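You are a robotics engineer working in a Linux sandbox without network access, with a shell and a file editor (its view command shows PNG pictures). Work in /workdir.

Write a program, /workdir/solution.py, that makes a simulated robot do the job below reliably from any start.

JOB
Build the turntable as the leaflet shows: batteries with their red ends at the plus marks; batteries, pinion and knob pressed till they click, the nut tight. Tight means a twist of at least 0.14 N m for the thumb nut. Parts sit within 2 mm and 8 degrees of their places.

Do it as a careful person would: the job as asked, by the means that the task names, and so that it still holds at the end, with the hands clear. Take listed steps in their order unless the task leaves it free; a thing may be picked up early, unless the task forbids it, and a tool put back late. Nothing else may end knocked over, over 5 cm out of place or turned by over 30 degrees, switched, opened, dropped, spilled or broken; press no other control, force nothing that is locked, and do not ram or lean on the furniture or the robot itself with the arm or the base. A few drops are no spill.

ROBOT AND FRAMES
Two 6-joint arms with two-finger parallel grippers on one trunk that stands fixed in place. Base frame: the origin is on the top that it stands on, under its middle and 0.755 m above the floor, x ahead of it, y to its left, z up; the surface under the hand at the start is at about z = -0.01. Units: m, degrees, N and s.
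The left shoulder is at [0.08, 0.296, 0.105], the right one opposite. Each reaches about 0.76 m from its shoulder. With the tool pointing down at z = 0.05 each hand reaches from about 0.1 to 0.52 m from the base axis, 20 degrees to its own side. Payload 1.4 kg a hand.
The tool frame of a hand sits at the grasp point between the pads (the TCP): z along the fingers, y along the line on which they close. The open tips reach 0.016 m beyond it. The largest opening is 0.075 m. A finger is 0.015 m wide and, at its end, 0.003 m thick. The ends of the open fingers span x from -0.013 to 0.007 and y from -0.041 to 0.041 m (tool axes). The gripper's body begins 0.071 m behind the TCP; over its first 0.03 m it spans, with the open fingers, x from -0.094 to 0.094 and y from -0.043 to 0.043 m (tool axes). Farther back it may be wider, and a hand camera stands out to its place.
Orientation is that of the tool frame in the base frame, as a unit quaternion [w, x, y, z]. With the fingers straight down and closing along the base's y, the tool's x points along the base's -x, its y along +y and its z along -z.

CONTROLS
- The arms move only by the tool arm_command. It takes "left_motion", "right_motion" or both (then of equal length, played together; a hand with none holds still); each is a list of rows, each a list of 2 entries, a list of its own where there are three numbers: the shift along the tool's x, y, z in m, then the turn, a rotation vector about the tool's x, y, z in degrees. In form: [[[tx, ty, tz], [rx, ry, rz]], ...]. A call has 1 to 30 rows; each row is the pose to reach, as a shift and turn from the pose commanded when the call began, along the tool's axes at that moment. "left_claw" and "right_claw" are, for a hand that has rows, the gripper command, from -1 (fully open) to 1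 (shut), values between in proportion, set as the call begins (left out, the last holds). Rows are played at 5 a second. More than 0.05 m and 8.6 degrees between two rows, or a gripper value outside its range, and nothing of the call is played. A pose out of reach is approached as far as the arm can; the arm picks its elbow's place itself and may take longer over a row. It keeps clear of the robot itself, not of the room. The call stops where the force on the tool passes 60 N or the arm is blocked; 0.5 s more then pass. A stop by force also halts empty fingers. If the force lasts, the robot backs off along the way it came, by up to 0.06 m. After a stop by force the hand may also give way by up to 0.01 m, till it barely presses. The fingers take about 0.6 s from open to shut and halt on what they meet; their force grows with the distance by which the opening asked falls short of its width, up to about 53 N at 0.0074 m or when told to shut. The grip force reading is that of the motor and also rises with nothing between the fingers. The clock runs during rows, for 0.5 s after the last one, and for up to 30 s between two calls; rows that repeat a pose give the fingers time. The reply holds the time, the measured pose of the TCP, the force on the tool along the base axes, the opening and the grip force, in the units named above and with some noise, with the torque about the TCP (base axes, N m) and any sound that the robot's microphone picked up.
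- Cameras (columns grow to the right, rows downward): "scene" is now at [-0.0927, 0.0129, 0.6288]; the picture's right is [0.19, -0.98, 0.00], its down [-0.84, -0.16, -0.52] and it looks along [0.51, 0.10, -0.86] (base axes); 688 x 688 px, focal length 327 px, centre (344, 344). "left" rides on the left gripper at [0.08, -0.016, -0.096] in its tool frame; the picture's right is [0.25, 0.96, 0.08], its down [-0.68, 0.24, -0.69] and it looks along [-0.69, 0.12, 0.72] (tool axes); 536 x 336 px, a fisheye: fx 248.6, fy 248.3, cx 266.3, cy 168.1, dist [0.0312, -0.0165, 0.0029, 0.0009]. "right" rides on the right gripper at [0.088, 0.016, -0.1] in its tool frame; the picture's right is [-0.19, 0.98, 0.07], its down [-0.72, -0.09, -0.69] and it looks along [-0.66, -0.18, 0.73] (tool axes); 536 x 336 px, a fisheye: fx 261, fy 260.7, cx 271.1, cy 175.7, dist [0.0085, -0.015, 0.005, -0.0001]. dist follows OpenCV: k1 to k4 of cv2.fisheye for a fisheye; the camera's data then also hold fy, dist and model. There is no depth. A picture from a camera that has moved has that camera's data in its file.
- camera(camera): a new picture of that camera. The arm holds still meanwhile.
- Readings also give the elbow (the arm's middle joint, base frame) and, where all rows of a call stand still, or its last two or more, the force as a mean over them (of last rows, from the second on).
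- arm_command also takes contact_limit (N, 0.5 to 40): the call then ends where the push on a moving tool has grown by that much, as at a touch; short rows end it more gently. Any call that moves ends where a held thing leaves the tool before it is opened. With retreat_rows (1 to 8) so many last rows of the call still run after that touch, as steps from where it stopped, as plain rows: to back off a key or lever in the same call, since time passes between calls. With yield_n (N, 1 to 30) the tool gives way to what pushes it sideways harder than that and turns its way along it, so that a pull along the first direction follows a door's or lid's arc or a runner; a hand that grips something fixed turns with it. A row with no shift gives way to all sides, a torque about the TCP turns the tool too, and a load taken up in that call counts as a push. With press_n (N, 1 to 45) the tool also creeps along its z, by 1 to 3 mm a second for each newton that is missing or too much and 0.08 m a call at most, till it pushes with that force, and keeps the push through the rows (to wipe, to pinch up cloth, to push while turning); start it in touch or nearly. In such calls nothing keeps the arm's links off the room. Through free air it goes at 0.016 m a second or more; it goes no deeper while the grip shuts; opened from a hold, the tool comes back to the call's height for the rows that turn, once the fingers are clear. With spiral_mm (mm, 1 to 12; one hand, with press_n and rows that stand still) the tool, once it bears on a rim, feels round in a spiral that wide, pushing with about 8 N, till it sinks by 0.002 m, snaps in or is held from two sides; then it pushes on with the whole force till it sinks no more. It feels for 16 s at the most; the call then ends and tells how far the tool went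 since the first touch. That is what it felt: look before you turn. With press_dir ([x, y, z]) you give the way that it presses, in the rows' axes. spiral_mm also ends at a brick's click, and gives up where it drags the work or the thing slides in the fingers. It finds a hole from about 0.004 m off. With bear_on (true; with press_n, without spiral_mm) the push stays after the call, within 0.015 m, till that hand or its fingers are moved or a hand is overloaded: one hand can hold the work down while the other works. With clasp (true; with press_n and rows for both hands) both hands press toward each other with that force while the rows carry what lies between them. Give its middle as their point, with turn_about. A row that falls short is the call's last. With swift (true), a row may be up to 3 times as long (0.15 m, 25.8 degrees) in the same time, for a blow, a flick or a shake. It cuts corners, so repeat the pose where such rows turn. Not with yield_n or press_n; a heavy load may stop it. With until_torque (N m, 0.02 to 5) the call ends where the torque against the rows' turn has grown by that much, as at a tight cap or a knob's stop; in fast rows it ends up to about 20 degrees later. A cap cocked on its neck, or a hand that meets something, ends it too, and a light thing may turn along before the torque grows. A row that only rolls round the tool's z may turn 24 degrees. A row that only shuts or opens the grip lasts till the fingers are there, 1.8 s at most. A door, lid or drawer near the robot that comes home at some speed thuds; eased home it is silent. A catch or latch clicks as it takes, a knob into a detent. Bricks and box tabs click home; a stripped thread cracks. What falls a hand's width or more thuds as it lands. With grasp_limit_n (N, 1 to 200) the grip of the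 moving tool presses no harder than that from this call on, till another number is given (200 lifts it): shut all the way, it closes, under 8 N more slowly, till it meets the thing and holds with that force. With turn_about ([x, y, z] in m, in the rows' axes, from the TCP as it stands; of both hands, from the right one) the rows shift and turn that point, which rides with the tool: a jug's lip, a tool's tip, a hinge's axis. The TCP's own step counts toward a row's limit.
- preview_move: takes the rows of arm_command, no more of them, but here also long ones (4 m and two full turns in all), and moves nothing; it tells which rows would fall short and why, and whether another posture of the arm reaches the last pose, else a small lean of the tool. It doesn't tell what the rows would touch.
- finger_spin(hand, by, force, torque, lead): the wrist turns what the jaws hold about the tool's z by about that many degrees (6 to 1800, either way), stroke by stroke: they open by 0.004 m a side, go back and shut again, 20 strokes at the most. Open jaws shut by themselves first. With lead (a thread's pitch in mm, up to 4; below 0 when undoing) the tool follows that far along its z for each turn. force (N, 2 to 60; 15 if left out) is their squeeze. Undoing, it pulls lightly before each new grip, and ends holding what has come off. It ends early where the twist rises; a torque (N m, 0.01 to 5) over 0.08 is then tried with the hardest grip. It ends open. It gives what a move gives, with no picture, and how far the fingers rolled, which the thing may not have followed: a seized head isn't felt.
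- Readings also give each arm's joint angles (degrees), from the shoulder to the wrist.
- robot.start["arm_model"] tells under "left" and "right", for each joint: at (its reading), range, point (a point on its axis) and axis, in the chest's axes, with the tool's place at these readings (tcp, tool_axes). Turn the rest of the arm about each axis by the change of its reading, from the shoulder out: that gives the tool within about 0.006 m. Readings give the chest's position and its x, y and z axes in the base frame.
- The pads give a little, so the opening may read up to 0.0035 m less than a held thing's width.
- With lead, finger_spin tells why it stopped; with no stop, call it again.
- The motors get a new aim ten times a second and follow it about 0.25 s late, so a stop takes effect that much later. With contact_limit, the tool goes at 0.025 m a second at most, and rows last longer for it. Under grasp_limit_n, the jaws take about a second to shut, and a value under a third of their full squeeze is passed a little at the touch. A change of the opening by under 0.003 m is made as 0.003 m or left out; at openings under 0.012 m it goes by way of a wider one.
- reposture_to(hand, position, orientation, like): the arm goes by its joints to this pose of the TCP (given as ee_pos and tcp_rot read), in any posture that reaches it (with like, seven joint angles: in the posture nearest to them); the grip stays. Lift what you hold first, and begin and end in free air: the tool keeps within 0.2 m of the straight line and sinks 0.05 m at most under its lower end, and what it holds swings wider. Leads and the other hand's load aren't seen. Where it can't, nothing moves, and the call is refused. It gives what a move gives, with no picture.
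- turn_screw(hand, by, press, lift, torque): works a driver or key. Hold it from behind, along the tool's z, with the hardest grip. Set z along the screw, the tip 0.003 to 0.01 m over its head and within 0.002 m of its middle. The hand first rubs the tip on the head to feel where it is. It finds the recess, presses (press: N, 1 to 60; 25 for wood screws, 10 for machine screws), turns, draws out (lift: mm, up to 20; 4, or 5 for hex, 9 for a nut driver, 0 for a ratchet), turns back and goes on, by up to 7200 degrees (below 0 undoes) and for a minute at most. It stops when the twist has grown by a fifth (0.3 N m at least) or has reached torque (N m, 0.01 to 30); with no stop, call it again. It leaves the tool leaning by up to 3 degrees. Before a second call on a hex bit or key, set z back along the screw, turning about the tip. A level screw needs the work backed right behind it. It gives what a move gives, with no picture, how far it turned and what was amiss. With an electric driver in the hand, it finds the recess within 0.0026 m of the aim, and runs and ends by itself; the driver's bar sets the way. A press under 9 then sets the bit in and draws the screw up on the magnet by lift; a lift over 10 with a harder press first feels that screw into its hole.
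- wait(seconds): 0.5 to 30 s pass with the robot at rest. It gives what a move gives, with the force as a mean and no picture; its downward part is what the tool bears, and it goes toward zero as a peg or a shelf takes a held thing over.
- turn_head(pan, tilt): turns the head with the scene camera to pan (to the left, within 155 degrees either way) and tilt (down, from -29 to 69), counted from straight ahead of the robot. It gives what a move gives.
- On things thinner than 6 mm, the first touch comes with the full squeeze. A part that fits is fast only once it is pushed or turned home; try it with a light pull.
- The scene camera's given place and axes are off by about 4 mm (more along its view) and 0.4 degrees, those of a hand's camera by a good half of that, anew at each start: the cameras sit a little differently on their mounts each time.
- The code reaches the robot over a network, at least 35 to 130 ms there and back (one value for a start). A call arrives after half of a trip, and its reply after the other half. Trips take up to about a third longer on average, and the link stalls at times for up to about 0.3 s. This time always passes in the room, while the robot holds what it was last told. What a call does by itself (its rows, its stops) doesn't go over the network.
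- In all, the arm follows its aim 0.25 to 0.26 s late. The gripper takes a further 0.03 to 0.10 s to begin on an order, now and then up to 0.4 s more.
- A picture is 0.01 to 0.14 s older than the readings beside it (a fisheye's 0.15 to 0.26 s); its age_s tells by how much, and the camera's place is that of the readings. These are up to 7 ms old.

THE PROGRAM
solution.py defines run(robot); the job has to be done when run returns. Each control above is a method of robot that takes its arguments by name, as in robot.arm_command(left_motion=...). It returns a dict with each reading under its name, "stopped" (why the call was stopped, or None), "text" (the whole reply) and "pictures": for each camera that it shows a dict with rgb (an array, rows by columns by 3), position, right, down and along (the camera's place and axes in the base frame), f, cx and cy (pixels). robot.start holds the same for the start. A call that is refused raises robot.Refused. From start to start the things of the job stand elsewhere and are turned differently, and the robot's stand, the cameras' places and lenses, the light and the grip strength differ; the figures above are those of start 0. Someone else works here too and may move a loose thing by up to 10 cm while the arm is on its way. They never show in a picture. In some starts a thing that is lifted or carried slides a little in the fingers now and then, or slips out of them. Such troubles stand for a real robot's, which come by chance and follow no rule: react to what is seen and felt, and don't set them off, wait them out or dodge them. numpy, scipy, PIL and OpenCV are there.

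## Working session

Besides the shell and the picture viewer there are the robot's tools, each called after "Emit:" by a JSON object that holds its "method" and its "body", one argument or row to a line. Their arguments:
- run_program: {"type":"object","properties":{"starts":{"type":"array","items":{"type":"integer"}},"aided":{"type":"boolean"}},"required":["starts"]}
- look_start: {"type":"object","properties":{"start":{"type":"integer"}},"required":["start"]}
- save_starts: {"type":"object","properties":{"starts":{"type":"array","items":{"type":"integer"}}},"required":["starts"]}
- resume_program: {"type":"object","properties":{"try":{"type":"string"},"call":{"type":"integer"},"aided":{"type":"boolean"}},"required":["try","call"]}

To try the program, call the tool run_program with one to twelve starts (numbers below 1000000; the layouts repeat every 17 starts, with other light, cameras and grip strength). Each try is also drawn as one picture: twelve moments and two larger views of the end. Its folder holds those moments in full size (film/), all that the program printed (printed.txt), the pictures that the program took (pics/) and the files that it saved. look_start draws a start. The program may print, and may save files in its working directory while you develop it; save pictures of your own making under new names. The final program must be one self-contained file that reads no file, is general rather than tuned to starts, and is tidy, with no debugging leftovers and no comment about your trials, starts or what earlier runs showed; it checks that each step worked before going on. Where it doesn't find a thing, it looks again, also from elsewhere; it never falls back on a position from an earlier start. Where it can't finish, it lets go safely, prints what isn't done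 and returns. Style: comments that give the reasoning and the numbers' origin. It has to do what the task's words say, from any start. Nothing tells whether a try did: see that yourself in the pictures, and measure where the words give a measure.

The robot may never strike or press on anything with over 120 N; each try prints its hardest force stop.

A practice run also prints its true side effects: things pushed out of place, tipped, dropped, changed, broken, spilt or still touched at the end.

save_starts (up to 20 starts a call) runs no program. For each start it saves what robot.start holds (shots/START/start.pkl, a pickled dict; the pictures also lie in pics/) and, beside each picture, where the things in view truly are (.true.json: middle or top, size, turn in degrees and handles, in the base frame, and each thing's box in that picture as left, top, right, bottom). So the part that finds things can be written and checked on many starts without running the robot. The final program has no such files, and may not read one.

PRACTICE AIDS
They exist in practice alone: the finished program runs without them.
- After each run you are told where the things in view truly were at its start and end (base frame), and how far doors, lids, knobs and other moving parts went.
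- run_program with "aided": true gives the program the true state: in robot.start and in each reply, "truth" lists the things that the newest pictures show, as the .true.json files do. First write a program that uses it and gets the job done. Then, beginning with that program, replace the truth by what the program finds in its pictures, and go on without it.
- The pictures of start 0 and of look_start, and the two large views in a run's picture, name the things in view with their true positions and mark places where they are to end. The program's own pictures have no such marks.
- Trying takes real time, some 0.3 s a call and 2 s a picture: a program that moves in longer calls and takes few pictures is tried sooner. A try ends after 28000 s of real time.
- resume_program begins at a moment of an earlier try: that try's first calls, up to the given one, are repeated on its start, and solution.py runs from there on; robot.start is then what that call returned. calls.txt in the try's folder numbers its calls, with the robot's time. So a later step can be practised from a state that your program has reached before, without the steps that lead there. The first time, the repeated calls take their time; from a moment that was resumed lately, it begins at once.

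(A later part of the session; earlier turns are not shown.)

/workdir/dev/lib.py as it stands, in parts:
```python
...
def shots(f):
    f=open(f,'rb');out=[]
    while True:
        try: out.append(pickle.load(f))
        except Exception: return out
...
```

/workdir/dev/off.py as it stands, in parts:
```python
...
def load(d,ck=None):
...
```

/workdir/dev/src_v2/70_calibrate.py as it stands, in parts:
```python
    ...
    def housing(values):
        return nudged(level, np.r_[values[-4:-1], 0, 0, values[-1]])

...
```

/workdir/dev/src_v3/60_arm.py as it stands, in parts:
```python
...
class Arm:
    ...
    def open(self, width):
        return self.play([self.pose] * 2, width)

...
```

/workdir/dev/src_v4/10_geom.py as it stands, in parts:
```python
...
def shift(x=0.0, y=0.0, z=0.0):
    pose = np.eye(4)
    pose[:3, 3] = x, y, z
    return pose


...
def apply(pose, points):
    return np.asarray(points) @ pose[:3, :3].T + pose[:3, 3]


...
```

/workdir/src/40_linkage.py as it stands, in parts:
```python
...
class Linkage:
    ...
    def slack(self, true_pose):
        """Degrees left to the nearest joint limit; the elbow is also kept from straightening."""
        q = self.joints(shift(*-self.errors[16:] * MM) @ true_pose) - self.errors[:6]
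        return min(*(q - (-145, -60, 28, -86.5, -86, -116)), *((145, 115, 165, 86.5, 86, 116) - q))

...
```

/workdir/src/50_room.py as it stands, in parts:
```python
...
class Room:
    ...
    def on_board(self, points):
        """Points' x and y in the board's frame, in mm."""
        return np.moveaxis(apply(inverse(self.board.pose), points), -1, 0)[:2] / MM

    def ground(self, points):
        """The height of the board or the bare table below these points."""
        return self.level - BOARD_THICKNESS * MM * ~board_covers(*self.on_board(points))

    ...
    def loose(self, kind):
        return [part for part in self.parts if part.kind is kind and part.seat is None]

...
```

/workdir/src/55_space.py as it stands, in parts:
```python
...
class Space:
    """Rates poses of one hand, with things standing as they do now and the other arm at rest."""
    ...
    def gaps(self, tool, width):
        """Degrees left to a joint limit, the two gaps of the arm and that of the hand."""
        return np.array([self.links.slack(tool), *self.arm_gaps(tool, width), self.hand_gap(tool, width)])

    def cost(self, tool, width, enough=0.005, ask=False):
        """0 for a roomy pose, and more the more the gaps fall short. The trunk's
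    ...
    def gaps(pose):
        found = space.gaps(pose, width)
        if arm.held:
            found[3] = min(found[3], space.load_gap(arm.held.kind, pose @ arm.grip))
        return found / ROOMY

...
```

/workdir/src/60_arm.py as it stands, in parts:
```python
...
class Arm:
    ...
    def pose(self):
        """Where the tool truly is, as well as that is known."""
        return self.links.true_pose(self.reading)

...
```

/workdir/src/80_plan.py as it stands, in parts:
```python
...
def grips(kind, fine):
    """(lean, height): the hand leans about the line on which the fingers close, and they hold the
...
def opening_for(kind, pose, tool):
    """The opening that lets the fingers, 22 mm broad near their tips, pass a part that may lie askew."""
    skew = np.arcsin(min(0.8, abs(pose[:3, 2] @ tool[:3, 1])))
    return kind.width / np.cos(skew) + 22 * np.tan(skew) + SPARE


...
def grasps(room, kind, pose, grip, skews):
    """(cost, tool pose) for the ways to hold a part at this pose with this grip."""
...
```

```bash
cd /workdir && cat src/65_search.py src/70_calibrate.py src/75_survey.py
```

```text
# ----------------------------------------------------------------------------
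# Finding things: colours, seen from above, suggest places; fitted outlines decide.
# ----------------------------------------------------------------------------

SURE = 0.6
CELL = 2.5 * MM
TABLE = np.mgrid[-0.1:0.7:CELL, -0.65:0.85:CELL, 0:1].transpose(1, 2, 3, 0)[:, :, 0]


def from_above(pictures, images, heights):
    """The mean of some images, one for each picture, over the table's cells.

    Near views count most, and nan stands for pixels that tell nothing.
    """
    points = TABLE + np.multiply.outer(heights, UP)
    total, weights = np.zeros(TABLE.shape[:2]), np.full(TABLE.shape[:2], 0.02)
    for picture, image in zip(pictures, images):
        # Farther off than twice the camera's height, the view is too flat to be of use.
        cell, reach = (picture.eye - TABLE[0, 0])[:2] / CELL, 2 * abs(picture.eye[2]) / CELL
        near = tuple(slice(max(0, int(middle - reach)), int(middle + reach) + 1) for middle in cell)
        values = picture.sample(picture.pixels(points[near]), np.float32(np.where(picture.clear > 0.5, image, np.nan)))
        weight = ~np.isnan(values) * (0.2 / length(points[near] - picture.eye)) ** 4
        total[near] += weight * np.nan_to_num(values)
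        weights[near] += weight
    return np.float32(total / weights)


def around(reach):
    """x and y (mm) of a square of cells round the origin."""
    count = int(reach / CELL)
    return np.mgrid[-count:count + 1, -count:count + 1] * CELL / MM


def find_board(room, pictures):
    """Places the board where its near edge and its notch best divide blue from wood."""
    blueness = [np.tanh(4 * (picture.smooth @ [-1, 0, 1]) / (picture.smooth @ [1, 0, 1] + 0.1) + 0.4)
                for picture in pictures]
    seen = from_above(pictures, blueness, room.level)
    x, y = around(0.62)
    shape = np.float32(board_covers(x, y))
    border = (shape - cv2.GaussianBlur(shape, (0, 0), 15 * MM / CELL)) * (x < 120) * (abs(y) < 540)

    def match(yaw):
        turned = cv2.warpAffine(border, cv2.getRotationMatrix2D((len(x) // 2,) * 2, yaw, 1), x.shape)
        _, score, _, cell = cv2.minMaxLoc(cv2.filter2D(seen, -1, turned, borderType=cv2.BORDER_CONSTANT))
        return score, yaw, cell[::-1]

    _, yaw, _ = max(map(match, np.arange(-30.0, 31, 3)))
    _, yaw, cell = max(map(match, np.arange(yaw - 2, yaw + 2.1, 0.25)))
    room.board.pose = placed(turn(z=yaw), TABLE[cell] + room.level * UP)


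def balance_colours(arm, pictures):
    """Sets a camera's gains so that the board comes out in its own blue."""
    room = arm.room
    points = TABLE[board_covers(*room.on_board(TABLE)) & room.is_open(TABLE)][::7] + room.level * UP
    colours = np.vstack([picture.colours_at(points)[picture.sees(points)] for picture in pictures])
    blueness = colours[:, 2] - colours[:, 0]
    arm.gains = arm.gains * BOARD_BLUE / np.median(colours[blueness > np.percentile(blueness, 30)], axis=0)


def patches(room, seen, radius, count):
    """The places where a round patch of this radius stands out most in a view from above."""
    distance = np.hypot(*around(radius + 0.015)) * MM
    inside, outside = distance < radius, (distance > radius) & (distance < radius + 0.015)
    score = cv2.filter2D(seen * room.is_open(TABLE), -1, inside / inside.sum() - outside / outside.sum())
    places = []
    for _ in range(count):
        place = TABLE[np.unravel_index(score.argmax(), score.shape)]
        places.append(place + room.ground(place) * UP)
        score[length(TABLE - place) < radius + 0.012] = -1
    return places


def blotted(cells, shape):
    """A mask of this shape that covers a cloud of cells and the small gaps between them."""
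    cells, mask = cells.round().astype(int), np.zeros(shape, np.uint8)
    mask[tuple(cells[((cells >= 0) & (cells < shape)).all(1)].T)] = 1
    return cv2.morphologyEx(mask, cv2.MORPH_CLOSE, None)


def sight(room, part, picture, doubt, slide=0):
    """Fits a part near its last pose, after sliding its outline by up to so many px."""
    solids, others = part.kind.solids, [picture.hand, *room.beside(part)]
    start, reaches = part.pose, (6, 4, 2.5)
    if slide:
        start = slid(picture, solids, part.pose, others, slide)
    if slide > 20:
        reaches = (10, *reaches)
    return Fit(picture, solids, part.pose, doubt, others, reaches, start)


def find_big(room, kind, pictures):
    """The housing or the platter, in pictures whose poses may still be some degrees off."""
    grey = kind.solids[0].shades.mean()
    images = [likeness(picture.smooth, grey, hue_spread=0.12, shade_spread=1.5) for picture in pictures]
    places = patches(room, from_above(pictures, images, room.level + FLOOR * MM), kind.radius, 3)
    # The fit takes in a turn of 8 degrees; turns nearly square to the board are tried first.
    for skew, place in itertools.product((0, 15, -15, 30, -30, 45), places):
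        rim = place + 0.1 * circle(24)
        views = sorted(pictures, key=lambda view: -view.sees(rim).mean() / length(view.eye - place))[:3]
        guesses = [Part(kind, placed(room.board.pose @ turn(z=skew + spin), place)) for spin in (0, 90, 180, 270)]
        fits = [sight(room, guess, view, spread(30, 30, 6, 10), slide=40) for guess in guesses for view in views]
        best = max(fits, key=lambda fit: fit.support * (fit.count > 80))
        log('big', kind.name, skew, np.array([fit.support for fit in fits]))
        if best.support > 0.7 and best.count > 80:
            return Part(kind, placed(turn(z=heading(best.pose[:3, 0])), np.r_[best.pose[:2, 3], place[2]]))
    return None


def resemblance(room, part, pose, picture):
    """How well the picture's colours agree with those of the part at this pose, from 0 to 1."""
    kind = part.kind
    core = apply(pose, kind.middle + 0.7 * (kind.skin[::1 + len(kind.skin) // 80] - kind.middle))
    rays = unit(core - picture.eye)
    depth, colours = cast_rays([(kind.solids, pose)], picture.eye, rays)
    shown = picture.sees(core) & (depth < cast_rays(room.beside(part), picture.eye, rays)[0])
    # Bright metal may mirror anything from the dark hand to the lamp.
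    shade_spread = 2.0 if kind in (MOTOR, PINION, NUT) else 1.0
    return likeness(picture.colours_at(core)[shown], colours[shown], 0.5, shade_spread).sum() / max(shown.sum(), 1)


def mark_of(room, part, fit, picture):
    """How much a fit looks like the part, by its edges and its colours, from 0 to 1."""
    return fit.support * np.sqrt(resemblance(room, part, fit.pose, picture))


def postures(room, kind, body, place):
    """The ways in which a part may rest with this body of it over a place."""
    turns = [turn(z=spin) for spin in ((0, 30, 60) if kind.square else (0,))]
    if kind.rolls:
        turns += [turn(z=yaw) @ turn(y=90) for yaw in range(0, 360, 24)]
    grounds = room.ground(place + kind.reach * circle(12))
    rests = list(itertools.product(turns, set(grounds)))
    if len(rests) > len(turns):
        # It may also lean on the board's edge.
        downhill = unit((grounds.mean() - grounds) @ circle(12))
        rests += [(swing(UP, UP + downhill * np.ptp(grounds) / kind.reach) @ pose, grounds.min()) for pose in turns]
    poses = []
    for pose, ground in rests:
        x, y, _ = place - apply(pose, UP * (body.bottom + body.top) / 2)
        poses.append(placed(pose, (x, y, ground - apply(pose, kind.skin)[:, 2].min())))
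    return poses


def straighten(room, part):
    """Takes a tilt out of a part's pose that is more likely the fit's error than true."""
    axis = part.pose[:3, 2]
    nearest = UP * np.sign(axis[2]) if abs(axis[2]) > 0.7 else unit(axis * [1, 1, 0])
    if np.radians(angle_between(axis, nearest)) * part.kind.reach < (5 if room.is_flat_under(part) else 2.5) * MM:
        part.pose = about(part.middle, swing(axis, nearest)) @ part.pose


def near_views(pictures, place):
    """Up to three pictures that show a place from about as near as any does."""
    views = sorted((view for view in pictures if view.sees(place + 0.015 * circle(8)).all()),
                   key=lambda view: length(view.eye - place))
    return [view for view in views[:3] if length(view.eye - place) < 1.5 * length(views[0].eye - place)]


def rate(room, part, views):
    """Fits a guess to some pictures, and gives it a mark from 0 to 1."""
    if not views:
        return 0
    # The guess may be off by much of the part's length, but hardly in height.
    part.pose = sight(room, part, views[0], part.spread(20, 1.5, 6, 10), slide=18).pose
    doubt, marks, counts = part.spread(5, 2, 8, 10), [0], [1]
    for view in views:
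        fit = sight(room, part, view, doubt, slide=6)
        marks.append(mark_of(room, part, fit, view))
        counts.append(fit.count)
        if max(marks) < 0.25:
            break
        if view is views[0] or fit.support > 0.5:
            part.pose, doubt = fit.pose, fit.doubt + part.spread(1.5, 0.7, 0.3, 0.3)
    return np.average(marks, weights=counts)


def plausibility(room, part):
    """Under 1 for a guess that cuts into something known, or that lies although such parts mostly stand."""
    kind, points = part.kind, apply(inverse(part.pose), room.points())
    inside = (length(points[:, :2]) < kind.radius - 3 * MM) & (abs(points[:, 2] - kind.height / 2) < kind.height / 2)
    lying = {BATTERY: 1, POST: 0.95, KNOB: 0.95}.get(kind, 0.8)
    return (0.75 if inside.sum() > 5 else 1) * (lying if part.pose[2, 2] < 0.7 else 1)


def search(room, kind, pictures):
    """The mark and the best guess for a part of this kind that isn't known yet."""
    known, best = room.points(without=room.board), (0, None)
    hidden = [cv2.resize(blotted(view.pixels(known)[:, ::-1] / 4 - 0.4, view.size[::-1] // 4), view.size)
              for view in pictures]

    def suggest(body, cue):
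        images = (np.where(mask, np.nan, cue(view, body)) for view, mask in zip(pictures, hidden))
        # At this height there is the body, whether it stands or lies.
        seen = from_above(pictures, images, room.ground(TABLE) + min(body.top, 2 * kind.radius) - 2 * MM)
        seen *= 1 - blotted((known - TABLE[0, 0])[:, :2] / CELL, seen.shape)
        return [(body, place) for place in patches(room, seen, body.radius, 8)]

    def colour(view, body):
        return likeness(view.smooth, body.shades[1], 0.5, 0.9) * view.standing_out

    def shape(view, body):
        return view.roundness(0.8 * view.focal[0] * body.radius / (view.eye[2] - room.level))

    def seeds():
        by_colour = [*itertools.chain(*zip(*(suggest(body, colour) for body in kind.solids[:2])))]
        yield from by_colour[:4]
        # Bright metal takes on the colours of what is round it.
        yield from suggest(kind.solids[0], shape)
        yield from by_colour[4:]

    for body, place in seeds():
        views = near_views(pictures, place)
        for pose in postures(room, kind, body, place):
            part = Part(kind, pose)
            mark = rate(room, part, views)
            if mark > best[0]:
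                best = max(best, (mark * plausibility(room, part), part), key=lambda entry: entry[0])
        log('search', kind.name, place * 1e3, best[0])
        if best[0] > SURE:
            break
    return best


# ----------------------------------------------------------------------------
# Calibration: the fingers show how a camera sits on its hand, and a big part,
# seen from many sides, how the hand's true pose differs from its readings.
# ----------------------------------------------------------------------------

def calibrate_mount(arm):
    picture = arm.look()
    solids, tool = picture.hand
    # The camera's given place is good to 2.3 mm. Its turn can't be told from a shift here.
    fit = Fit(picture, solids, tool, spread(2.3, 2.3, 0.1, 0.1), start=slid(picture, solids, tool, (), 15))
    log('mount', arm.side, difference(tool, fit.pose), fit.support)
    arm.mount = inverse(fit.pose) @ picture.pose


def viewpoint(arm, point, height, yaw, pitch=0.0, roll=0.0, sight=27.0):
    """The tool pose, this high above a point, from which the camera sees it clear of the fingers.

    yaw counts from the direction in which the arm reaches out; pitch leans the fingers
    away from the camera; sight is the angle between the line of sight and the fingers.
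    """
    tool = turn(z=heading(point - arm.links.base) + yaw) @ turn(y=-pitch) @ turn(x=roll) @ DOWN
    eye = apply(tool, arm.mount[:3, 3] * [1, 0, 1])
    ray = apply(tool @ turn(y=-sight), UP)
    return placed(tool, point - eye + ray * (height + eye[2]) / ray[2])


def solve_links(arms, sightings):
    """Fits the arms' errors, and the poses of the parts that they saw lying level.

    A sighting holds the arm, its reading, the part, its pose in the tool frame and a weight matrix.
    """
    parts = list(dict.fromkeys(part for _, _, part, _, _ in sightings))
    split = 2 * len(Linkage.USUAL)

    def unpack(values):
        errors, moves = values[:split].reshape(2, -1), values[split:].reshape(-1, 4)
        return (dict(zip(arms, errors)),
                {part: nudged(part.pose, np.r_[move[:3], 0, 0, move[3]]) for part, move in zip(parts, moves)})

    def misfit(values):
        errors, poses = unpack(values)
        return np.concatenate([*(weight @ difference(poses[part], arm.links.true_pose(reading, errors[arm]) @ seen)
                                 for arm, reading, part, seen, weight in sightings),
                               *(arm.links.oddity(errors[arm]) for arm in arms), values[split:] / 40])

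    start = np.concatenate([*(arm.links.errors for arm in arms), np.zeros(4 * len(parts))])
    result = least_squares(misfit, start, loss="soft_l1", f_scale=2, max_nfev=6)
    errors, poses = unpack(result.x)
    log('links', result.x, result.fun[:6 * len(sightings)].reshape(-1, 6).std(0))
    for arm in arms:
        arm.links.errors = errors[arm]
    for part in parts:
        part.pose = poses[part]


def varied_views(arm, point, count):
    """Roomy tool poses that look at a point, with joint angles as different as can be."""
    space = Space(arm)
    views = [viewpoint(arm, point, *view) for view in itertools.product(
        (0.09, 0.13), range(-100, 101, 25), (-15, 0, 20, 35), (-20, 0, 20), (22, 34))]
    views = [view for view in views if space.cost(view, OPEN, enough=0.035) < 1]
    # The arm's big joints count double, as they move the hand farther.
    joints = np.array([arm.links.joints(view) for view in views]).reshape(-1, 6) * [2, 2, 2, 1, 1, 0.5]
    chosen = [length(joints - joints.mean(0)).argmin()] if views else []
    while len(chosen) < min(count, len(views)):
        chosen.append(length(joints[:, None] - joints[chosen]).min(1).argmax())
    return [views[i] for i in chosen[:1] + sorted(chosen[1:], key=lambda i: joints[i, 5])]


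def calibrate_links(room, arms, platter):
    """Each arm looks at the big part that is nearer to it; the housing also ties the two together."""
    near, far = sorted(arms, key=lambda arm: length(arm.links.base - room.housing.middle))
    sightings = []
    for arm, part, count in ((near, room.housing, 10), (far, platter, 8), (far, room.housing, 4)):
        for view in varied_views(arm, apply(part.pose, 0.02 * UP), count):
            with contextlib.suppress(Trouble):
                arm.travel(view)
            fit = sight(room, part, arm.look(), spread(30, 30, 6, 10), slide=40)
            if fit.support > 0.6 and fit.count > 60:
                # Backlash adds about 1 mm and 0.2 degrees to the doubt of the fit itself.
                weight = np.linalg.inv(np.linalg.cholesky(fit.doubt + spread(1, 1, 0.2, 0.2)))
                sightings.append((arm, arm.reading, part, inverse(arm.pose) @ fit.pose, weight))
                solve_links(arms, sightings)


# ----------------------------------------------------------------------------
# Getting to know the table.
# ----------------------------------------------------------------------------

def look_round(arms, offset):
    """Pictures from the lookouts, as (arm, data). The right arm only turns its hand toward its wall."""
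    lookouts = {"left": [(swivel, 0) for swivel in (-70, -50, -25, 0, 25, 50, 75, 100)],
                "right": [(70, 0), (50, 0), (25, 0), (10, -90), (10, -45), (0, 0)]}
    shots = []
    for arm in arms:
        for swivel, yaw in lookouts[arm.side]:
            view = arm.lookout(swivel, yaw + offset)
            arm.follow(arm.links.sweep(arm.pose, view) + [view])
            arm.look()
            shots.append((arm, arm.data))
    return shots


def developed(shots, only=None):
    return [arm.develop(data, OPEN) for arm, data in shots if only in (arm, None)]


def get_bearings(room, arms):
    """Finds the board, the housing and the platter, and calibrates the arms on them. Returns the pictures."""
    for arm in arms:
        arm.follow(arm.links.sweep(arm.pose, arm.lookout(arm.links.joints(arm.pose)[0])), width=OPEN)
        calibrate_mount(arm)
    shots = []
    for offset in (0, 20, -20):
        shots += look_round(arms, offset)
        find_board(room, developed(shots))
        for arm in arms:
            balance_colours(arm, developed(shots, arm))
        room.housing = find_big(room, HOUSING, developed(shots))
        platter = find_big(room, PLATTER, developed(shots))
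        if room.housing and platter:
            break
    else:
        raise Trouble("the housing or the platter isn't to be seen")
    room.parts += [room.housing, platter]
    calibrate_links(room, arms, platter)
    room.board.pose[2, 3] = room.housing.pose[2, 3]
    find_board(room, developed(shots))
    return developed(shots)


def photograph(arms, point, height, side=UP):
    """A list with a picture of a point, taken from about this side; empty if no arm gets there."""
    for arm in sorted(arms, key=lambda arm: length(arm.links.base - point)):
        options, space = [], Space(arm)
        for yaw, pitch, roll, angle in itertools.product(range(-120, 121, 20), (-20, 0, 20, 35), (-25, 0, 25), (22, 32)):
            view = viewpoint(arm, point, height, yaw, pitch, roll, angle)
            off_side = angle_between((view @ arm.mount)[:3, 3] - point, side)
            options.append((length(np.array([off_side / 25, pitch / 25, roll / 25, yaw / 150])) ** 2, view))
        _, view = cheapest(options, lambda view: 2 * space.cost(view, OPEN, enough=0.025), 2 * CRAMPED)
        if view is not None:
            with contextlib.suppress(Trouble):
                arm.travel(view, OPEN)
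                return [arm.look()]
    log('no view', point)
    return []


def survey(room, arms, stagger=0.0):
    """Pictures all over the open table, in a winding order. Each covers about 0.15 m each way."""
    spots = np.array([(x, y + stagger, 0) for row, y in enumerate(np.linspace(-0.5, 0.5, 8))
                      for x in np.linspace(-0.27, 0.1, 4)[::(-1) ** row] - stagger / 2])
    spots = [spot for spot in apply(room.board.pose, spots)
             if room.is_open(spot) and all(length((spot - arm.links.base)[:2]) > 0.09 for arm in arms)]
    return [picture for spot in spots for picture in photograph(arms, spot, 0.125)]


def close_ups(arms, point, sides):
    return [picture for side in sides for picture in photograph(arms, point, 0.075, side)]


def hollowness(kind, pose, pictures):
    """How much darker than its rim the middle of a part's underside is, in the picture that faces it best."""
    picture = min(pictures, key=lambda view: unit(view.eye - pose[:3, 3]) @ pose[:3, 2])
    middle, rim = (np.median(picture.colours_at(apply(pose, radius * circle(12))))
                   for radius in (1.5 * MM, 0.65 * kind.radius))
    return 1 - middle / rim


def tell_ends(room, arms, part):
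    """The knob has the same outline either way round; when it lies, only its hole tells its ends apart."""
    axis = part.pose[:3, 2]
    pictures = close_ups(arms, part.middle, (UP + 1.2 * axis, UP - 1.2 * axis))
    marks = []
    for picture, spin in zip(pictures, (180, 0)):
        pose = sight(room, part, picture, part.spread(4, 2, 4, 6), slide=10).pose
        marks.append((hollowness(part.kind, pose @ about(part.kind.middle, turn(x=spin)), [picture]), spin))
    log('ends', marks)
    part.pose = part.pose @ about(part.kind.middle, turn(x=max(marks, default=(0, 0))[1]))


def find(room, arms, kind, pictures):
    """Adds one more part of a kind to the room. A doubtful guess gets close pictures, and after
    every two of those the table is photographed anew. The list of pictures grows."""
    # The more pictures have failed to show anything better, the less of a mark a guess needs.
    for attempt, needed in enumerate((SURE, 0.5, 0.47, 0.47, 0.43, 0.4, 0.4, 0.37, 0.37)):
        mark, part = search(room, kind, pictures)
        log('FIND', kind.name, attempt, round(mark, 2), part and part.middle * 1e3, part and part.pose[:3, 2])
        if mark > needed:
            straighten(room, part)
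            if kind is KNOB and part.pose[2, 2] < 0.7:
                tell_ends(room, arms, part)
            room.parts.append(part)
            return
        if part and attempt % 3 < 2:
            pictures += close_ups(arms, part.middle, UP + apply(turn(z=70 * attempt), [(0, 0.8, 0), (0, -0.8, 0)]))
        else:
            pictures += survey(room, arms, 0.07 * np.cos(attempt))
    raise Trouble(f"a {kind.name} isn't to be seen")


def find_again(room, arms, part):
    """Looks for a part that has been moved or has fallen, beginning round its last place."""
    room.parts.remove(part)
    middle = np.r_[part.middle[:2], room.level]
    pictures = [picture for spot in (middle, *(middle + 0.08 * circle(8)[::2]))
                for picture in photograph(arms, spot, 0.125)]
    if part is room.housing or part.kind is PLATTER:
        found = find_big(room, part.kind, pictures) or find_big(room, part.kind, survey(room, arms))
        if not found:
            raise Trouble(f"the {part.kind.name} isn't to be seen")
        room.parts.append(part)
        room.place(part, found.pose)
    else:
        find(room, arms, part.kind, pictures)


def find_plus_sides(room, pictures):
    """For each bay, the side in y that is redder: there are the plus mark and a red end plate."""
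    sides = []
    for x in BAYS:
        redness = 0
        patch = np.array(list(itertools.product(range(x - 5, x + 6, 2), range(26, 46, 2), [FLOOR]))) * MM
        ends = [apply(room.housing.pose, patch * [1, side, 1]) for side in (1, -1)]
        for picture in pictures:
            if picture.sees(np.vstack(ends)).all():
                change = (picture.colours_at(ends[0]) - picture.colours_at(ends[1])).mean(0)
                redness += change @ [2, -1, -1] / length(picture.eye - ends[0][0]) ** 4
        log('redness', redness)
        sides.append(1 if redness > 0 else -1)
    return sides
```

```bash
cd /workdir && cat dev/lib.py dev/hook.py dev/off.py dev/ed.py dev/sm.py dev/lg dev/ov.py dev/tp.py
```

```text
# dev access to the sources as one namespace
import glob,os,sys,pickle,time,json
os.environ.setdefault('OPENBLAS_NUM_THREADS','1')
for _f in sorted(glob.glob('/workdir/src/*.py'))+['/workdir/dev/hook.py']: exec(compile(open(_f).read(),_f,'exec'))
campose=camera_pose;readpose=read_pose
def spy(robot,n=0):
    global SPY
    SPY=Spy(robot,n);return SPY
def shots(f):
    f=open(f,'rb');out=[]
    while True:
        try: out.append(pickle.load(f))
        except Exception: return out
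def save(f,rgb):
    if rgb.dtype!=np.uint8: rgb=np.clip(rgb*255,0,255).astype(np.uint8)
    cv2.imwrite(f,rgb[...,::-1] if rgb.ndim==3 else rgb)
def draw(pic,items,size=420,pad=14,box=None,text=None,both=False):
    """items: list of pixel arrays"""
    allp=np.vstack(items) if box is None else np.array(box,float)
    if not len(allp): allp=np.array([[0,0],[536,336]])
    c=(allp.min(0)+allp.max(0))/2;h=(allp.max(0)-allp.min(0)).max()/2+pad;k=size/(2*h)
    M=np.array([[k,0,size/2-k*c[0]],[0,k,size/2-k*c[1]]])
    im=np.clip(cv2.warpAffine(pic.smooth,M,(size,size),flags=cv2.INTER_CUBIC)*255,0,255).astype(np.uint8);raw=im.copy()
    for px,col in zip(items,[(0,255,0),(255,0,255),(0,255,255),(255,255,0)]*9):
        for p in px: cv2.circle(im,tuple(((p*k+M[:,2])*16).astype(int).tolist()),12,col,-1,cv2.LINE_AA,4)
    if text: cv2.putText(im,text,(3,14),0,.45,(255,255,0),1)
    return np.hstack([raw,im]) if both else im
def tile(ims,cols):
    ims=list(ims)
    while len(ims)%cols: ims.append(np.zeros_like(ims[0]))
    return np.vstack([np.hstack(ims[k:k+cols]) for k in range(0,len(ims),cols)])
# dev harness: logging, call counting, checkpoints
import sys,pickle,time,os
np.set_printoptions(precision=2,suppress=True,linewidth=220)
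_KNOWN=('t:','left_','right_','chest','left joints','right joints','head pan')
class Spy:
    def __init__(s,robot,n=0):
        s.r=robot;s.start=robot.start;s.Refused=robot.Refused;s.n=n;s.truth=robot.start.get('truth');s.log=open('log.txt','w',buffering=1);s.t=0;s.last=robot.start;s.shots=open('shots.pk','wb')
    def __getattr__(s,name):
        f=getattr(s.r,name)
        def call(**kw):
            d=f(**kw);s.n+=1
            if name=='camera':
                s.truth=d.get('truth');p=dict(d['pictures'][kw['camera']]);p.update(cam=kw['camera'],n=s.n,truth=s.truth,read={k:v for k,v in s.last.items() if k not in('pictures','truth','text')});pickle.dump(p,s.shots);s.shots.flush()
                print(f'  #{s.n} camera {kw["camera"]}',file=s.log);return d
            if name=='preview_move': print(f'  #{s.n} preview',d['text'].replace('\n',' | ')[:300],file=s.log);return d
            s.last=d;s.t=d['t']
            side=kw.get('hand') or ('right' if 'right_motion' in kw else 'left');rows=kw.get(side+'_motion')
            o={k.replace(side+'_',''):(round(v,2) if isinstance(v,float) else np.round(v,2).tolist() if isinstance(v,list) else v) for k,v in kw.items() if 'motion' not in k}
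            extra=' | '.join(l for l in d['text'].split('\n') if l and not l.startswith(_KNOWN) and not l.startswith('truth'))
            print(f'  #{s.n} t{d["t"]} {side[0]} {name if not rows else len(rows)}',np.round(np.array(rows[-1][0])*1e3,1) if rows else '',o or '','->',np.array(d[side+'_ee_pos'])*1e3,'F',d[side+'_wrist_force'],'w',round(d[side+'_gripper_width']*1e3,1),d[side+'_gripper_force'],d['stopped'] or '',extra[:400],file=s.log)
            return d
        return call
def log(*a): print(*a,file=SPY.log)
def true_pose_of(t,kind):
    if kind is BATTERY: return shift(*t['centre'])@turn(z=t['yaw'])@turn(y=90)@shift(z=-.025)
    h={'motor':32,'pinion':12,'blue gear':14,'yellow gear':14,'red gear':17.5,'ball post':45.5,'platter':22,'speed knob':16,'thumb nut':15}[kind.name]
    return shift(*t['centre'])@turn(z=t['yaw'])@shift(z=-h/2e3)
def overlay(name,pic,bodies,others=(),centre=None,half=70,size=560):
    pts=[Outline(pic,b[0],b[1],[*others,*[c for c in bodies if c is not b]]).pixels for b in bodies]
    c=pic.pixels(np.array(centre));k=size/(2*half);M=np.array([[k,0,size/2-k*c[0]],[0,k,size/2-k*c[1]]])
    im=np.clip(cv2.warpAffine(pic.smooth,M,(size,size),flags=cv2.INTER_CUBIC)*255,0,255).astype(np.uint8)
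    for px,col in zip(pts,[(0,255,0),(255,0,255),(0,255,255),(255,255,0)]*9):
        for p in px: cv2.circle(im,tuple(((p*k+M[:,2])*16).astype(int).tolist()),12,col,-1,cv2.LINE_AA,4)
    im=np.ascontiguousarray(im[::-1,::-1]);cv2.putText(im,f'{SPY.n} {name}',(3,14),0,.5,(255,255,0),1)
    cv2.imwrite(f'o{SPY.n:04d}_{name.replace(" ","_")}.jpg',im[...,::-1])
def checkpoint(tag,job):
    for a in job.arms: a.robot=None
    pickle.dump(job,open(f'ck{SPY.n}.pkl','wb'))
    for a in job.arms: a.robot=SPY
    log('CHECKPOINT',tag,SPY.n,'t',SPY.t,'cpu',round(time.process_time()),time.strftime('%H:%M:%S'))
    if len(job.seats)<=OPT.get('left',-1): raise Halt('enough')
OPT={}
class Halt(Exception): pass
def on_trouble():
    OPT['troubles']=OPT.get('troubles',99)-1
    if OPT['troubles']<0: raise Halt('troubles')
def show(name,room,part,pose,pic):
    h=room.housing
    overlay(name+' '+part.kind.name,pic,[(part.kind.solids,pose)]+([(h.kind.solids,h.pose)] if length(pose[:2,3]-h.pose[:2,3])<.14 else []),[pic.hand,*[b for b in room.beside(part) if b[0] is not h.kind.solids]],apply(pose,part.kind.middle),240 if part.kind is PLATTER else 70)
def truth_of(room,part):
    c=[t for t in SPY.truth or [] if t['name']==part.kind.name]
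    if c:
        t=min(c,key=lambda t:length(t['centre']-part.middle));h=[t for t in SPY.truth if t['name']=='turntable housing'];rel=''
        if h and length(np.array(t['centre'][:2])-h[0]['centre'][:2])<.15:
            y=heading(room.housing.pose[:3,0]);rel=apply(inverse(shift(*h[0]['centre'][:2],h[0]['foot_top_z'][0])@turn(z=y)),[*t['centre'][:2],t['foot_top_z'][0]])*1e3
        log('TRUTH',t['name'],t['centre'],t['yaw'],t['tilt'],'belief-true',((part.middle-t['centre'])*1e3).round(1),'foot in housing',rel)
def dev_run(robot,ck=None,**opt):
    import traceback
    OPT.update(opt)
    try:
        if ck:
            r=spy(robot,int(ck.split('ck')[-1][:-4]));job=pickle.load(open('/workdir/runs/'+ck,'rb'))
            for a in job.arms: a.robot=r;a.note(r.start)
            if 'fix' in opt: opt['fix'](job)
        else:
            job=Job(spy(robot));job.prepare()
        job.build();log('BUILT');print('built')
        for a in job.arms: a.park()
    except Exception as e:
        log(traceback.format_exc());print('ended',repr(e))
KINDS_BY_NAME={k.name:k for k in list(globals().values()) if isinstance(k,Kind)}
def _kind(n): return KINDS_BY_NAME[n]
Kind.__reduce__=lambda s:(_kind,(s.name,)) if KINDS_BY_NAME[s.name] is s else (Kind,(s.name,s.solids,s.width,s.top,s.depth,s.square))

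def _block_state(s,d):
    s.__dict__.update(d);s.bounds=np.r_[s.planes,np.c_[np.eye(3),-s.high],np.c_[-np.eye(3),s.low]]
Block.__setstate__=_block_state
# offline helpers
import sys;sys.path.insert(0,'/workdir/dev')
import lib
from lib import *
class _S: log=open('/tmp/off.log','w',buffering=1);n=0;truth=None
lib.SPY=_S
def load(d,ck=None):
    f=sorted(glob.glob(d+'/ck*.pkl'),key=lambda f:int(f.split('ck')[-1][:-4]))[-1] if ck is None else f'{d}/ck{ck}.pkl'
    st=pickle.load(open(f,'rb'));sh=shots(d+'/shots.pk');T={}
    for s in sh:
        for t in s['truth'] or []:
            k=(t['name'],)+tuple(np.round(t['centre'],3))
            if not any(o[0]==k[0] and length(np.array(o[1:])-k[1:])<.005 for o in T): T[k]=t
    A={a.side:a for a in st['arms']}
    for a in st['arms']: a.rest=a.lookout(40 if a.side=='left' else 0)
    return st,A,sh,list(T.values())
def named(T,n): return [t for t in T if t['name']==n]
def true_housing(T):
    h=named(T,'turntable housing')[0];l=named(T,'turntable leaflet')[0]
    yaw=heading(np.array(l['centre'])-h['centre'])-heading([.125,.3195])
    return shift(*h['centre'][:2],h['foot_top_z'][0])@turn(z=yaw)
def true_board(T): return true_housing(T)@shift(.05,-.043)
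def dirs(n): return sorted(glob.glob(f'/workdir/runs/{n}_*'),key=lambda d:int(d.split('start')[1]))
def survey_data(d):
    st,A,sh,T=load(d);room=st['room'];room.parts=[room.board,Part(FEET,np.eye(4))]+[p for p in room.parts if p.kind.name in('housing','platter')]
    return st,A,room,T,[A[s['cam']].develop(s,s['read'][s['cam']+'_gripper_width']*1e3) for s in sh[2:]]
class Replay:
    """feeds recorded pictures back, for the steps up to the survey's end"""
def rebuild(d):
    """calibration from the recorded shots of a run"""
    sh=shots(d+'/shots.pk');room=Room();arms=[]
    class R: start=None
    for side in('left','right'):
        s=[s for s in sh if s['cam']==side][0];R.start=dict(s['read'],pictures={side:s});a=Arm(R,side,room);arms.append(a)
        a.look=lambda a=a,s=s:a.develop(s,a.width);calibrate_mount(a);del a.look;a.robot=None
    arms[0].other,arms[1].other=arms[::-1];A={a.side:a for a in arms}
    S=[(A[s['cam']],s) for s in sh[2:16]];find_board(room,developed(S))
    for a in arms: balance_colours(a,developed(S,a))
    room.housing=find_big(room,HOUSING,developed(S));platter=find_big(room,PLATTER,developed(S));room.parts+=[room.housing,platter];sg=[]
    for i,s in enumerate(sh[16:38]):
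        arm=A[s['cam']];part=platter if 10<=i<18 else room.housing;arm.reading=camera_pose(s)@inverse(arm.given_mount)
        fit=sight(room,part,arm.develop(s,75),spread(30,30,6,10),slide=40)
        if fit.support>.6 and fit.count>60:
            sg.append((arm,arm.reading,part,inverse(arm.pose)@fit.pose,np.linalg.inv(np.linalg.cholesky(fit.doubt+spread(1,1,.2,.2)))));solve_links(arms,sg)
    room.board.pose[2,3]=room.housing.pose[2,3];find_board(room,developed(S))
    pickle.dump(dict(arms=arms,room=room),open(d+'/ck999.pkl','wb'))
def sub(f,a,b):
    f=f if '/' in f else [g for g in __import__('glob').glob('/workdir/src/*.py') if f in g][0]
    s=open(f).read();assert a in s,(f,a);open(f,'w').write(s.replace(a,b))
def between(f,a,b,new):
    f=f if '/' in f else [g for g in __import__('glob').glob('/workdir/src/*.py') if f in g][0]
    s=open(f).read();i=s.index(a);j=s.index(b,i+1) if b else len(s);open(f,'w').write(s[:i]+new+s[j:])
# compact summary of a run's log: one line a leg
import sys,re,glob
def nums(s): return [float(x) for x in re.findall(r'-?\d+\.?\d*(?:e-?\d+)?',s)]
for d in sum([sorted(glob.glob('/workdir/runs/'+a+('' if 'start' in a else '_*'))) for a in sys.argv[1:]],[]):
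    print('==',d.split('/')[-1]);o=[];pecks=0;sup=[];hs=[];last=None
    def flush():
        global o,pecks,sup,hs
        if o: print(*o,*([f'load{min(sup):.2f}'] if sup else []),*([f'hous{min(hs):.2f}'] if hs else []))
        o=[];pecks=0;sup=[];hs=[]
    for l in open(d+'/log.txt'):
        l=l.rstrip()
        if l.startswith('CHECKPOINT'): flush();m=re.match(r'CHECKPOINT (.*) (\d+) t (\S+) cpu (\d+)',l);o=[m[1],'#'+m[2]];last=l
        elif l.startswith('FIND') and not re.search(r'[a-z] 0 0\.[6-9]',l): o.append(' '.join(l.split('[')[0].split()[1:])+';')
        elif l.startswith('loose'): o.append('m'+l.split()[-1][1:])
        elif l.startswith('release'): o.append('rel'+l.split()[1])
        elif l.startswith('PECK ['): pecks+=1
        elif l.startswith(('LOWER','TROUBLE','NUT','SEAT')):
            if pecks: o.append(f'P{pecks}');pecks=0
            if l[0]=='L': o.append(f'low{nums(l)[2]:.1f}')
            elif l[0]=='S': n=nums(l);o.append(f'SEAT{n[2]:.1f}/{n[-2]}')
            elif l[0]=='N': o.append('n')
            else: o.append(l[:90])
        elif l.startswith('load'): sup.append(nums(l)[-2])
        elif l.startswith('housing'): hs.append(nums(l)[-2])
        elif l.startswith('down'): o.append(f'down{nums(l)[2]:.1f}')
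        elif l.startswith(('TIGHT','BUILT','Traceback','NOTE')): o.append(l[:120])
        elif 'heard' in l: o.append('<'+l.split('heard:')[1].strip()[:30]+' F'+str(nums(l.split(' F ')[1])[2])+'>')
        elif 'out of reach,' in l: o.append('OOR'+l.split()[0])
        elif 'leant' in l: o.append('LEANT'+l.split()[0])
    flush();print(last)
#!/bin/bash
# lg run from to [width]
awk -v a=$2 -v b=$3 '/^  #[0-9]+ /{n=substr($1,2)+0} n>=a&&n<=b' /workdir/runs/$1/log.txt | grep -v "camera\|^way 1\|^search" | sed 's/  */ /g;s/\[ /[/g' | cut -c1-${4:-170}
# ov.py run from to [pattern] ... : montage of overlays
import sys,glob,cv2,numpy as np
a=sys.argv[1:];size=int(a.pop(0));ims=[]
while a:
    r,lo,hi=a[:3];a=a[3:];seen=set()
    for f in sorted(glob.glob(f'/workdir/runs/{r}/o*.jpg')):
        n=int(f.split('/o')[-1][:4])
        if int(lo)<=n<=int(hi): ims.append(cv2.resize(cv2.imread(f),(size,size),interpolation=cv2.INTER_AREA))
c=1300//size
while len(ims)%c: ims.append(0*ims[0])
cv2.imwrite('/tmp/a.png',np.vstack([np.hstack(ims[k:k+c]) for k in range(0,len(ims),c)]))
import sys;sys.path.insert(0,'/workdir/dev')
from off import *
for d in sys.argv[1:]:
    st=pickle.load(open(f'/tmp/room{d}.pkl','rb'));room=st['room'];arms=st['arms'];t0=time.time();o=[]
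    for a in arms: a.reading=a.links.reading(a.rest);a.reaches=lambda t:True
    for seat in leaflet_steps([-1]*3):
        s=seat.kind.name[:4].upper()
        for i in range(4):
            t1=time.time()
            try: g=next_leg(room,arms,seat)
            except Trouble as e: s+=' FAIL';part=room.loose(seat.kind)[0];s+=str((part.middle*1e3).round());break
            part=g.part;t=g.tool;w=opening_for(part.kind,part.pose,t);c=Space(g.arm,part).cost(t,w)
            s+=f' {g.arm.side[0]}{angle_between(t[:3,2],-part.pose[:3,2]):.0f}'+(f'(c{c:.0f} t{angle_between(t[:3,2],-UP):.0f} w{w:.0f})' if c>2 or t[2,2]>-.99 else '')+(f'[{time.time()-t1:.0f}s]' if time.time()-t1>4 else '')
            if g.stop is None: break
            part.pose=g.stop
        part.seat=seat.pose;room.place(room.housing,room.housing.pose)
        if s[4:]!=' l0': o.append(s)
    print(d,round(time.time()-t0),'; '.join(o))
```

```bash
cd /workdir && cp -r src dev/src_v5 && ls /tmp/room*.pkl; cat > dev/t15.py <<'E'
import sys;sys.path.insert(0,'/workdir/dev')
from off import *
import __main__
job=pickle.load(open('runs/035_start15/ck208.pkl','rb'));room=job.room;arms=job.arms
for a in arms: a.reaches=lambda t:True
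p=room.loose(BATTERY);print([(q.middle*1e3,q.pose[:3,2],room.on_board(q.middle)) for q in p],[a.side for a in arms],room.housing.pose[:3,3])
part=p[0];kind=BATTERY
for arm in arms:
    sp=Space(arm,without=part);res=[]
    for g in grips(kind,True):
        for c,t in grasps(room,kind,part.pose,g,(0,20,-20,40,-40)):
            w=opening_for(kind,part.pose,t)
            res.append((sp.cost(t,w),c,g,arm.links.slack(shift(z=.01)@t),sp.gaps(t,w)*[1,1e3,1e3,1e3],w))
    res.sort(key=lambda r:r[0]+r[1])
    print(arm.side,len(res))
    for r in res[:8]: print(r)
E
python dev/t15.py
```

```text
/tmp/room033_start1.pkl
/tmp/room034_start1.pkl
/tmp/room12.pkl
/tmp/room15.pkl
/tmp/room18.pkl
/tmp/room20.pkl
/tmp/room23.pkl
/tmp/room26.pkl
/tmp/room34.pkl
/tmp/room47.pkl
[(array([462.59,  73.95,   6.63]), array([ 0.91, -0.41,  0.  ]), array([ 124.7 , -117.54]))] ['left', 'right'] [0.28 0.22 0.01]
left 150
(np.float64(128.10431495893334), np.float64(13.88691648035501), (np.float64(-90.0), 8), np.float64(16.572968454777353), array([ 18.69, 128.7 , -27.44,  25.07]), np.float64(50.49465916552252))
(np.float64(198.73233533733358), np.float64(13.496542047219272), (np.float64(-97.5), 8), np.float64(21.87269456847686), array([ 23.95, 130.25, -37.86,  27.32]), np.float64(50.73589393655201))
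(np.float64(236.04170573237766), np.float64(13.88691648035501), (np.float64(-90.0), 25.0), np.float64(12.112760152917161), array([ 14.41, 115.41, -42.61,  25.07]), np.float64(50.49465916552252))
(np.float64(249.28794346437272), np.float64(8.16320871388594), (np.float64(-97.5), 8), np.float64(22.595264127603365), array([ 24.68, 158.33, -44.21,  27.32]), np.float64(36.90583396851921))
(np.float64(255.0470589351179), np.float64(8.553583147021676), (np.float64(-90.0), 8), np.float64(11.135903963338137), array([ 13.39, 132.72, -44.89,  25.75]), np.float64(36.845441158511164))
(np.float64(265.0269285616154), np.float64(10.791200353920612), (np.float64(-90.0), 8), np.float64(10.01505428920703), array([ 12.26, 104.25, -46.05,  27.6 ]), np.float64(50.73589393655201))
(np.float64(291.8750834647447), np.float64(6.385430936108162), (np.float64(-97.5), 8), np.float64(22.74396828340695), array([ 24.83, 164.28, -49.07,  27.32]), np.float64(28.000000000000007))
(np.float64(318.0129667419681), np.float64(8.16320871388594), (np.float64(-97.5), 8), np.float64(22.310292924949792), array([ 24.39, 146.68, -51.87,  27.32]), np.float64(36.9058339685192))
right 150
(np.float64(133.81146149178048), np.float64(13.88691648035501), (np.float64(-90.0), 8), np.float64(7.741737815791431), array([  8.12, 157.05, -28.38,  25.07]), np.float64(50.49465916552252))
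(np.float64(222.8874202868139), np.float64(6.7758053692438995), (np.float64(90.0), 8), np.float64(8.225431966491804), array([ 11.64, 144.46, -40.99,  25.76]), np.float64(28.000000000000007))
(np.float64(248.38585323107824), np.float64(13.88691648035501), (np.float64(-90.0), 25.0), np.float64(-2.373196057936074), array([  3.13, 154.65, -44.07,  25.07]), np.float64(50.49465916552252))
(np.float64(357.7055495538602), np.float64(6.7758053692438995), (np.float64(90.0), 25.0), np.float64(1.8628254664155541), array([  6.3 , 149.91, -55.92,  26.22]), np.float64(28.000000000000007))
(inf, np.float64(6.385430936108162), (np.float64(-97.5), 8), np.float64(-14.449493545601447), array([-14.45, 162.33, -23.95,  27.32]), np.float64(28.000000000000007))
(inf, np.float64(8.16320871388594), (np.float64(-97.5), 8), np.float64(-14.449493545601447), array([-14.45, 125.31, -19.98,  27.32]), np.float64(36.9058339685192))
(inf, np.float64(8.16320871388594), (np.float64(-97.5), 8), np.float64(-14.449493545601447), array([-14.45, 167.04, -18.85,  27.32]), np.float64(36.90583396851921))
(inf, np.float64(13.496542047219272), (np.float64(-97.5), 8), np.float64(-14.449493545601447), array([-14.45,  95.57, -19.6 ,  25.98]), np.float64(50.735893936551975))
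```

```bash
cd /workdir && grep -n "FIND batt" runs/035_start15/log.txt; cat > dev/t15.py <<'E'
import sys;sys.path.insert(0,'/workdir/dev')
from off import *
job=pickle.load(open('runs/035_start15/ck208.pkl','rb'));room=job.room;arms=job.arms
print(room.level*1e3, room.housing.pose[:3,3]*1e3)
sh=shots('runs/035_start15/shots.pk');T={}
for s in sh:
    for t in s['truth'] or []:
        if t['name'] in('battery','turntable housing'): T[(t['name'],)+tuple(np.round(t['centre'],2))]=t
for t in T.values(): print(t['name'],t['centre'],t['yaw'],t['tilt'],t['foot_top_z'])
for p in room.parts: print(p.kind.name,p.middle*1e3,(apply(p.pose,p.kind.skin)[:,2]-room.ground(apply(p.pose,p.kind.skin))).min()*1e3)
E
python dev/t15.py
```

```text
245:FIND battery 0 0.89 [163.11  48.51   2.81] [ 0.21 -0.98 -0.02]
247:FIND battery 0 0.7 [380.28   8.4    0.63] [ 1.   -0.1   0.01]
249:FIND battery 0 0.79 [462.59  73.95   6.63] [ 0.91 -0.41 -0.01]
4.007593576490569 [282.69 218.81   5.54]
battery [0.459, 0.073, 0.01] -25.0 0 [0.003, 0.018]
battery [0.162, 0.053, 0.001] -78.0 0 [-0.006, 0.009]
battery [0.378, 0.009, 0.001] -6.0 0 [-0.006, 0.009]
turntable housing [0.282, 0.22, 0.046] -86.0 0 [0.003, 0.089]
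battery [0.16, 0.054, 0.047] -78.0 1 [0.039, 0.054]
battery [0.253, 0.215, 0.098] -87.0 12 [0.089, 0.107]
battery [0.255, 0.22, 0.036] -86.0 12 [0.027, 0.044]
battery [0.256, 0.218, 0.026] -87.0 12 [0.017, 0.035]
battery [0.255, 0.218, 0.021] -87.0 12 [0.013, 0.03]
battery [0.38, 0.008, 0.043] -6.0 2 [0.035, 0.051]
battery [0.228, 0.217, 0.101] -86.0 1 [0.094, 0.109]
battery [0.231, 0.219, 0.039] -86.0 0 [0.032, 0.046]
battery [0.228, 0.217, 0.027] -86.0 0 [0.02, 0.035]
battery [0.229, 0.217, 0.021] -87.0 0 [0.013, 0.028]
board [330.   182.5    8.51] 0.0
feet [ 0.  0. 30.] -5.007593576490568
housing [282.71 218.96  48.54] 1.1420794152575044
platter [ 420.85 -284.2    12.07] -2.9618076929066586
red gear [240.45 459.54  11.85] -0.9291798276873284
blue gear [ 65.51 583.73   4.19] 2.1837756390433447
yellow gear [233.61 394.46   8.59] -2.422159904016517
battery [256.72 217.74  22.45] 11.612472769545384
battery [230.78 216.01  22.47] 11.515942221149837
battery [462.59  73.95   6.63] -4.277533755141542
ball post [216.99 578.45  27.67] 1.664197432082598
ball post [179.94 376.72  26.73] 0.7217175476135059
ball post [145.37 451.49  26.85] 0.846139615867339
ball post [154.49 410.48  26.65] 0.6452878723084248
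speed knob [254.92  24.91   2.36] 0.8572289348638163
thumb nut [ 220.23 -347.06    8.97] -1.3393434409801137
motor [300.53  36.57  11.42] 0.4098011914865302
pinion [191.23 -36.11   2.83] 1.9207864658444795
```

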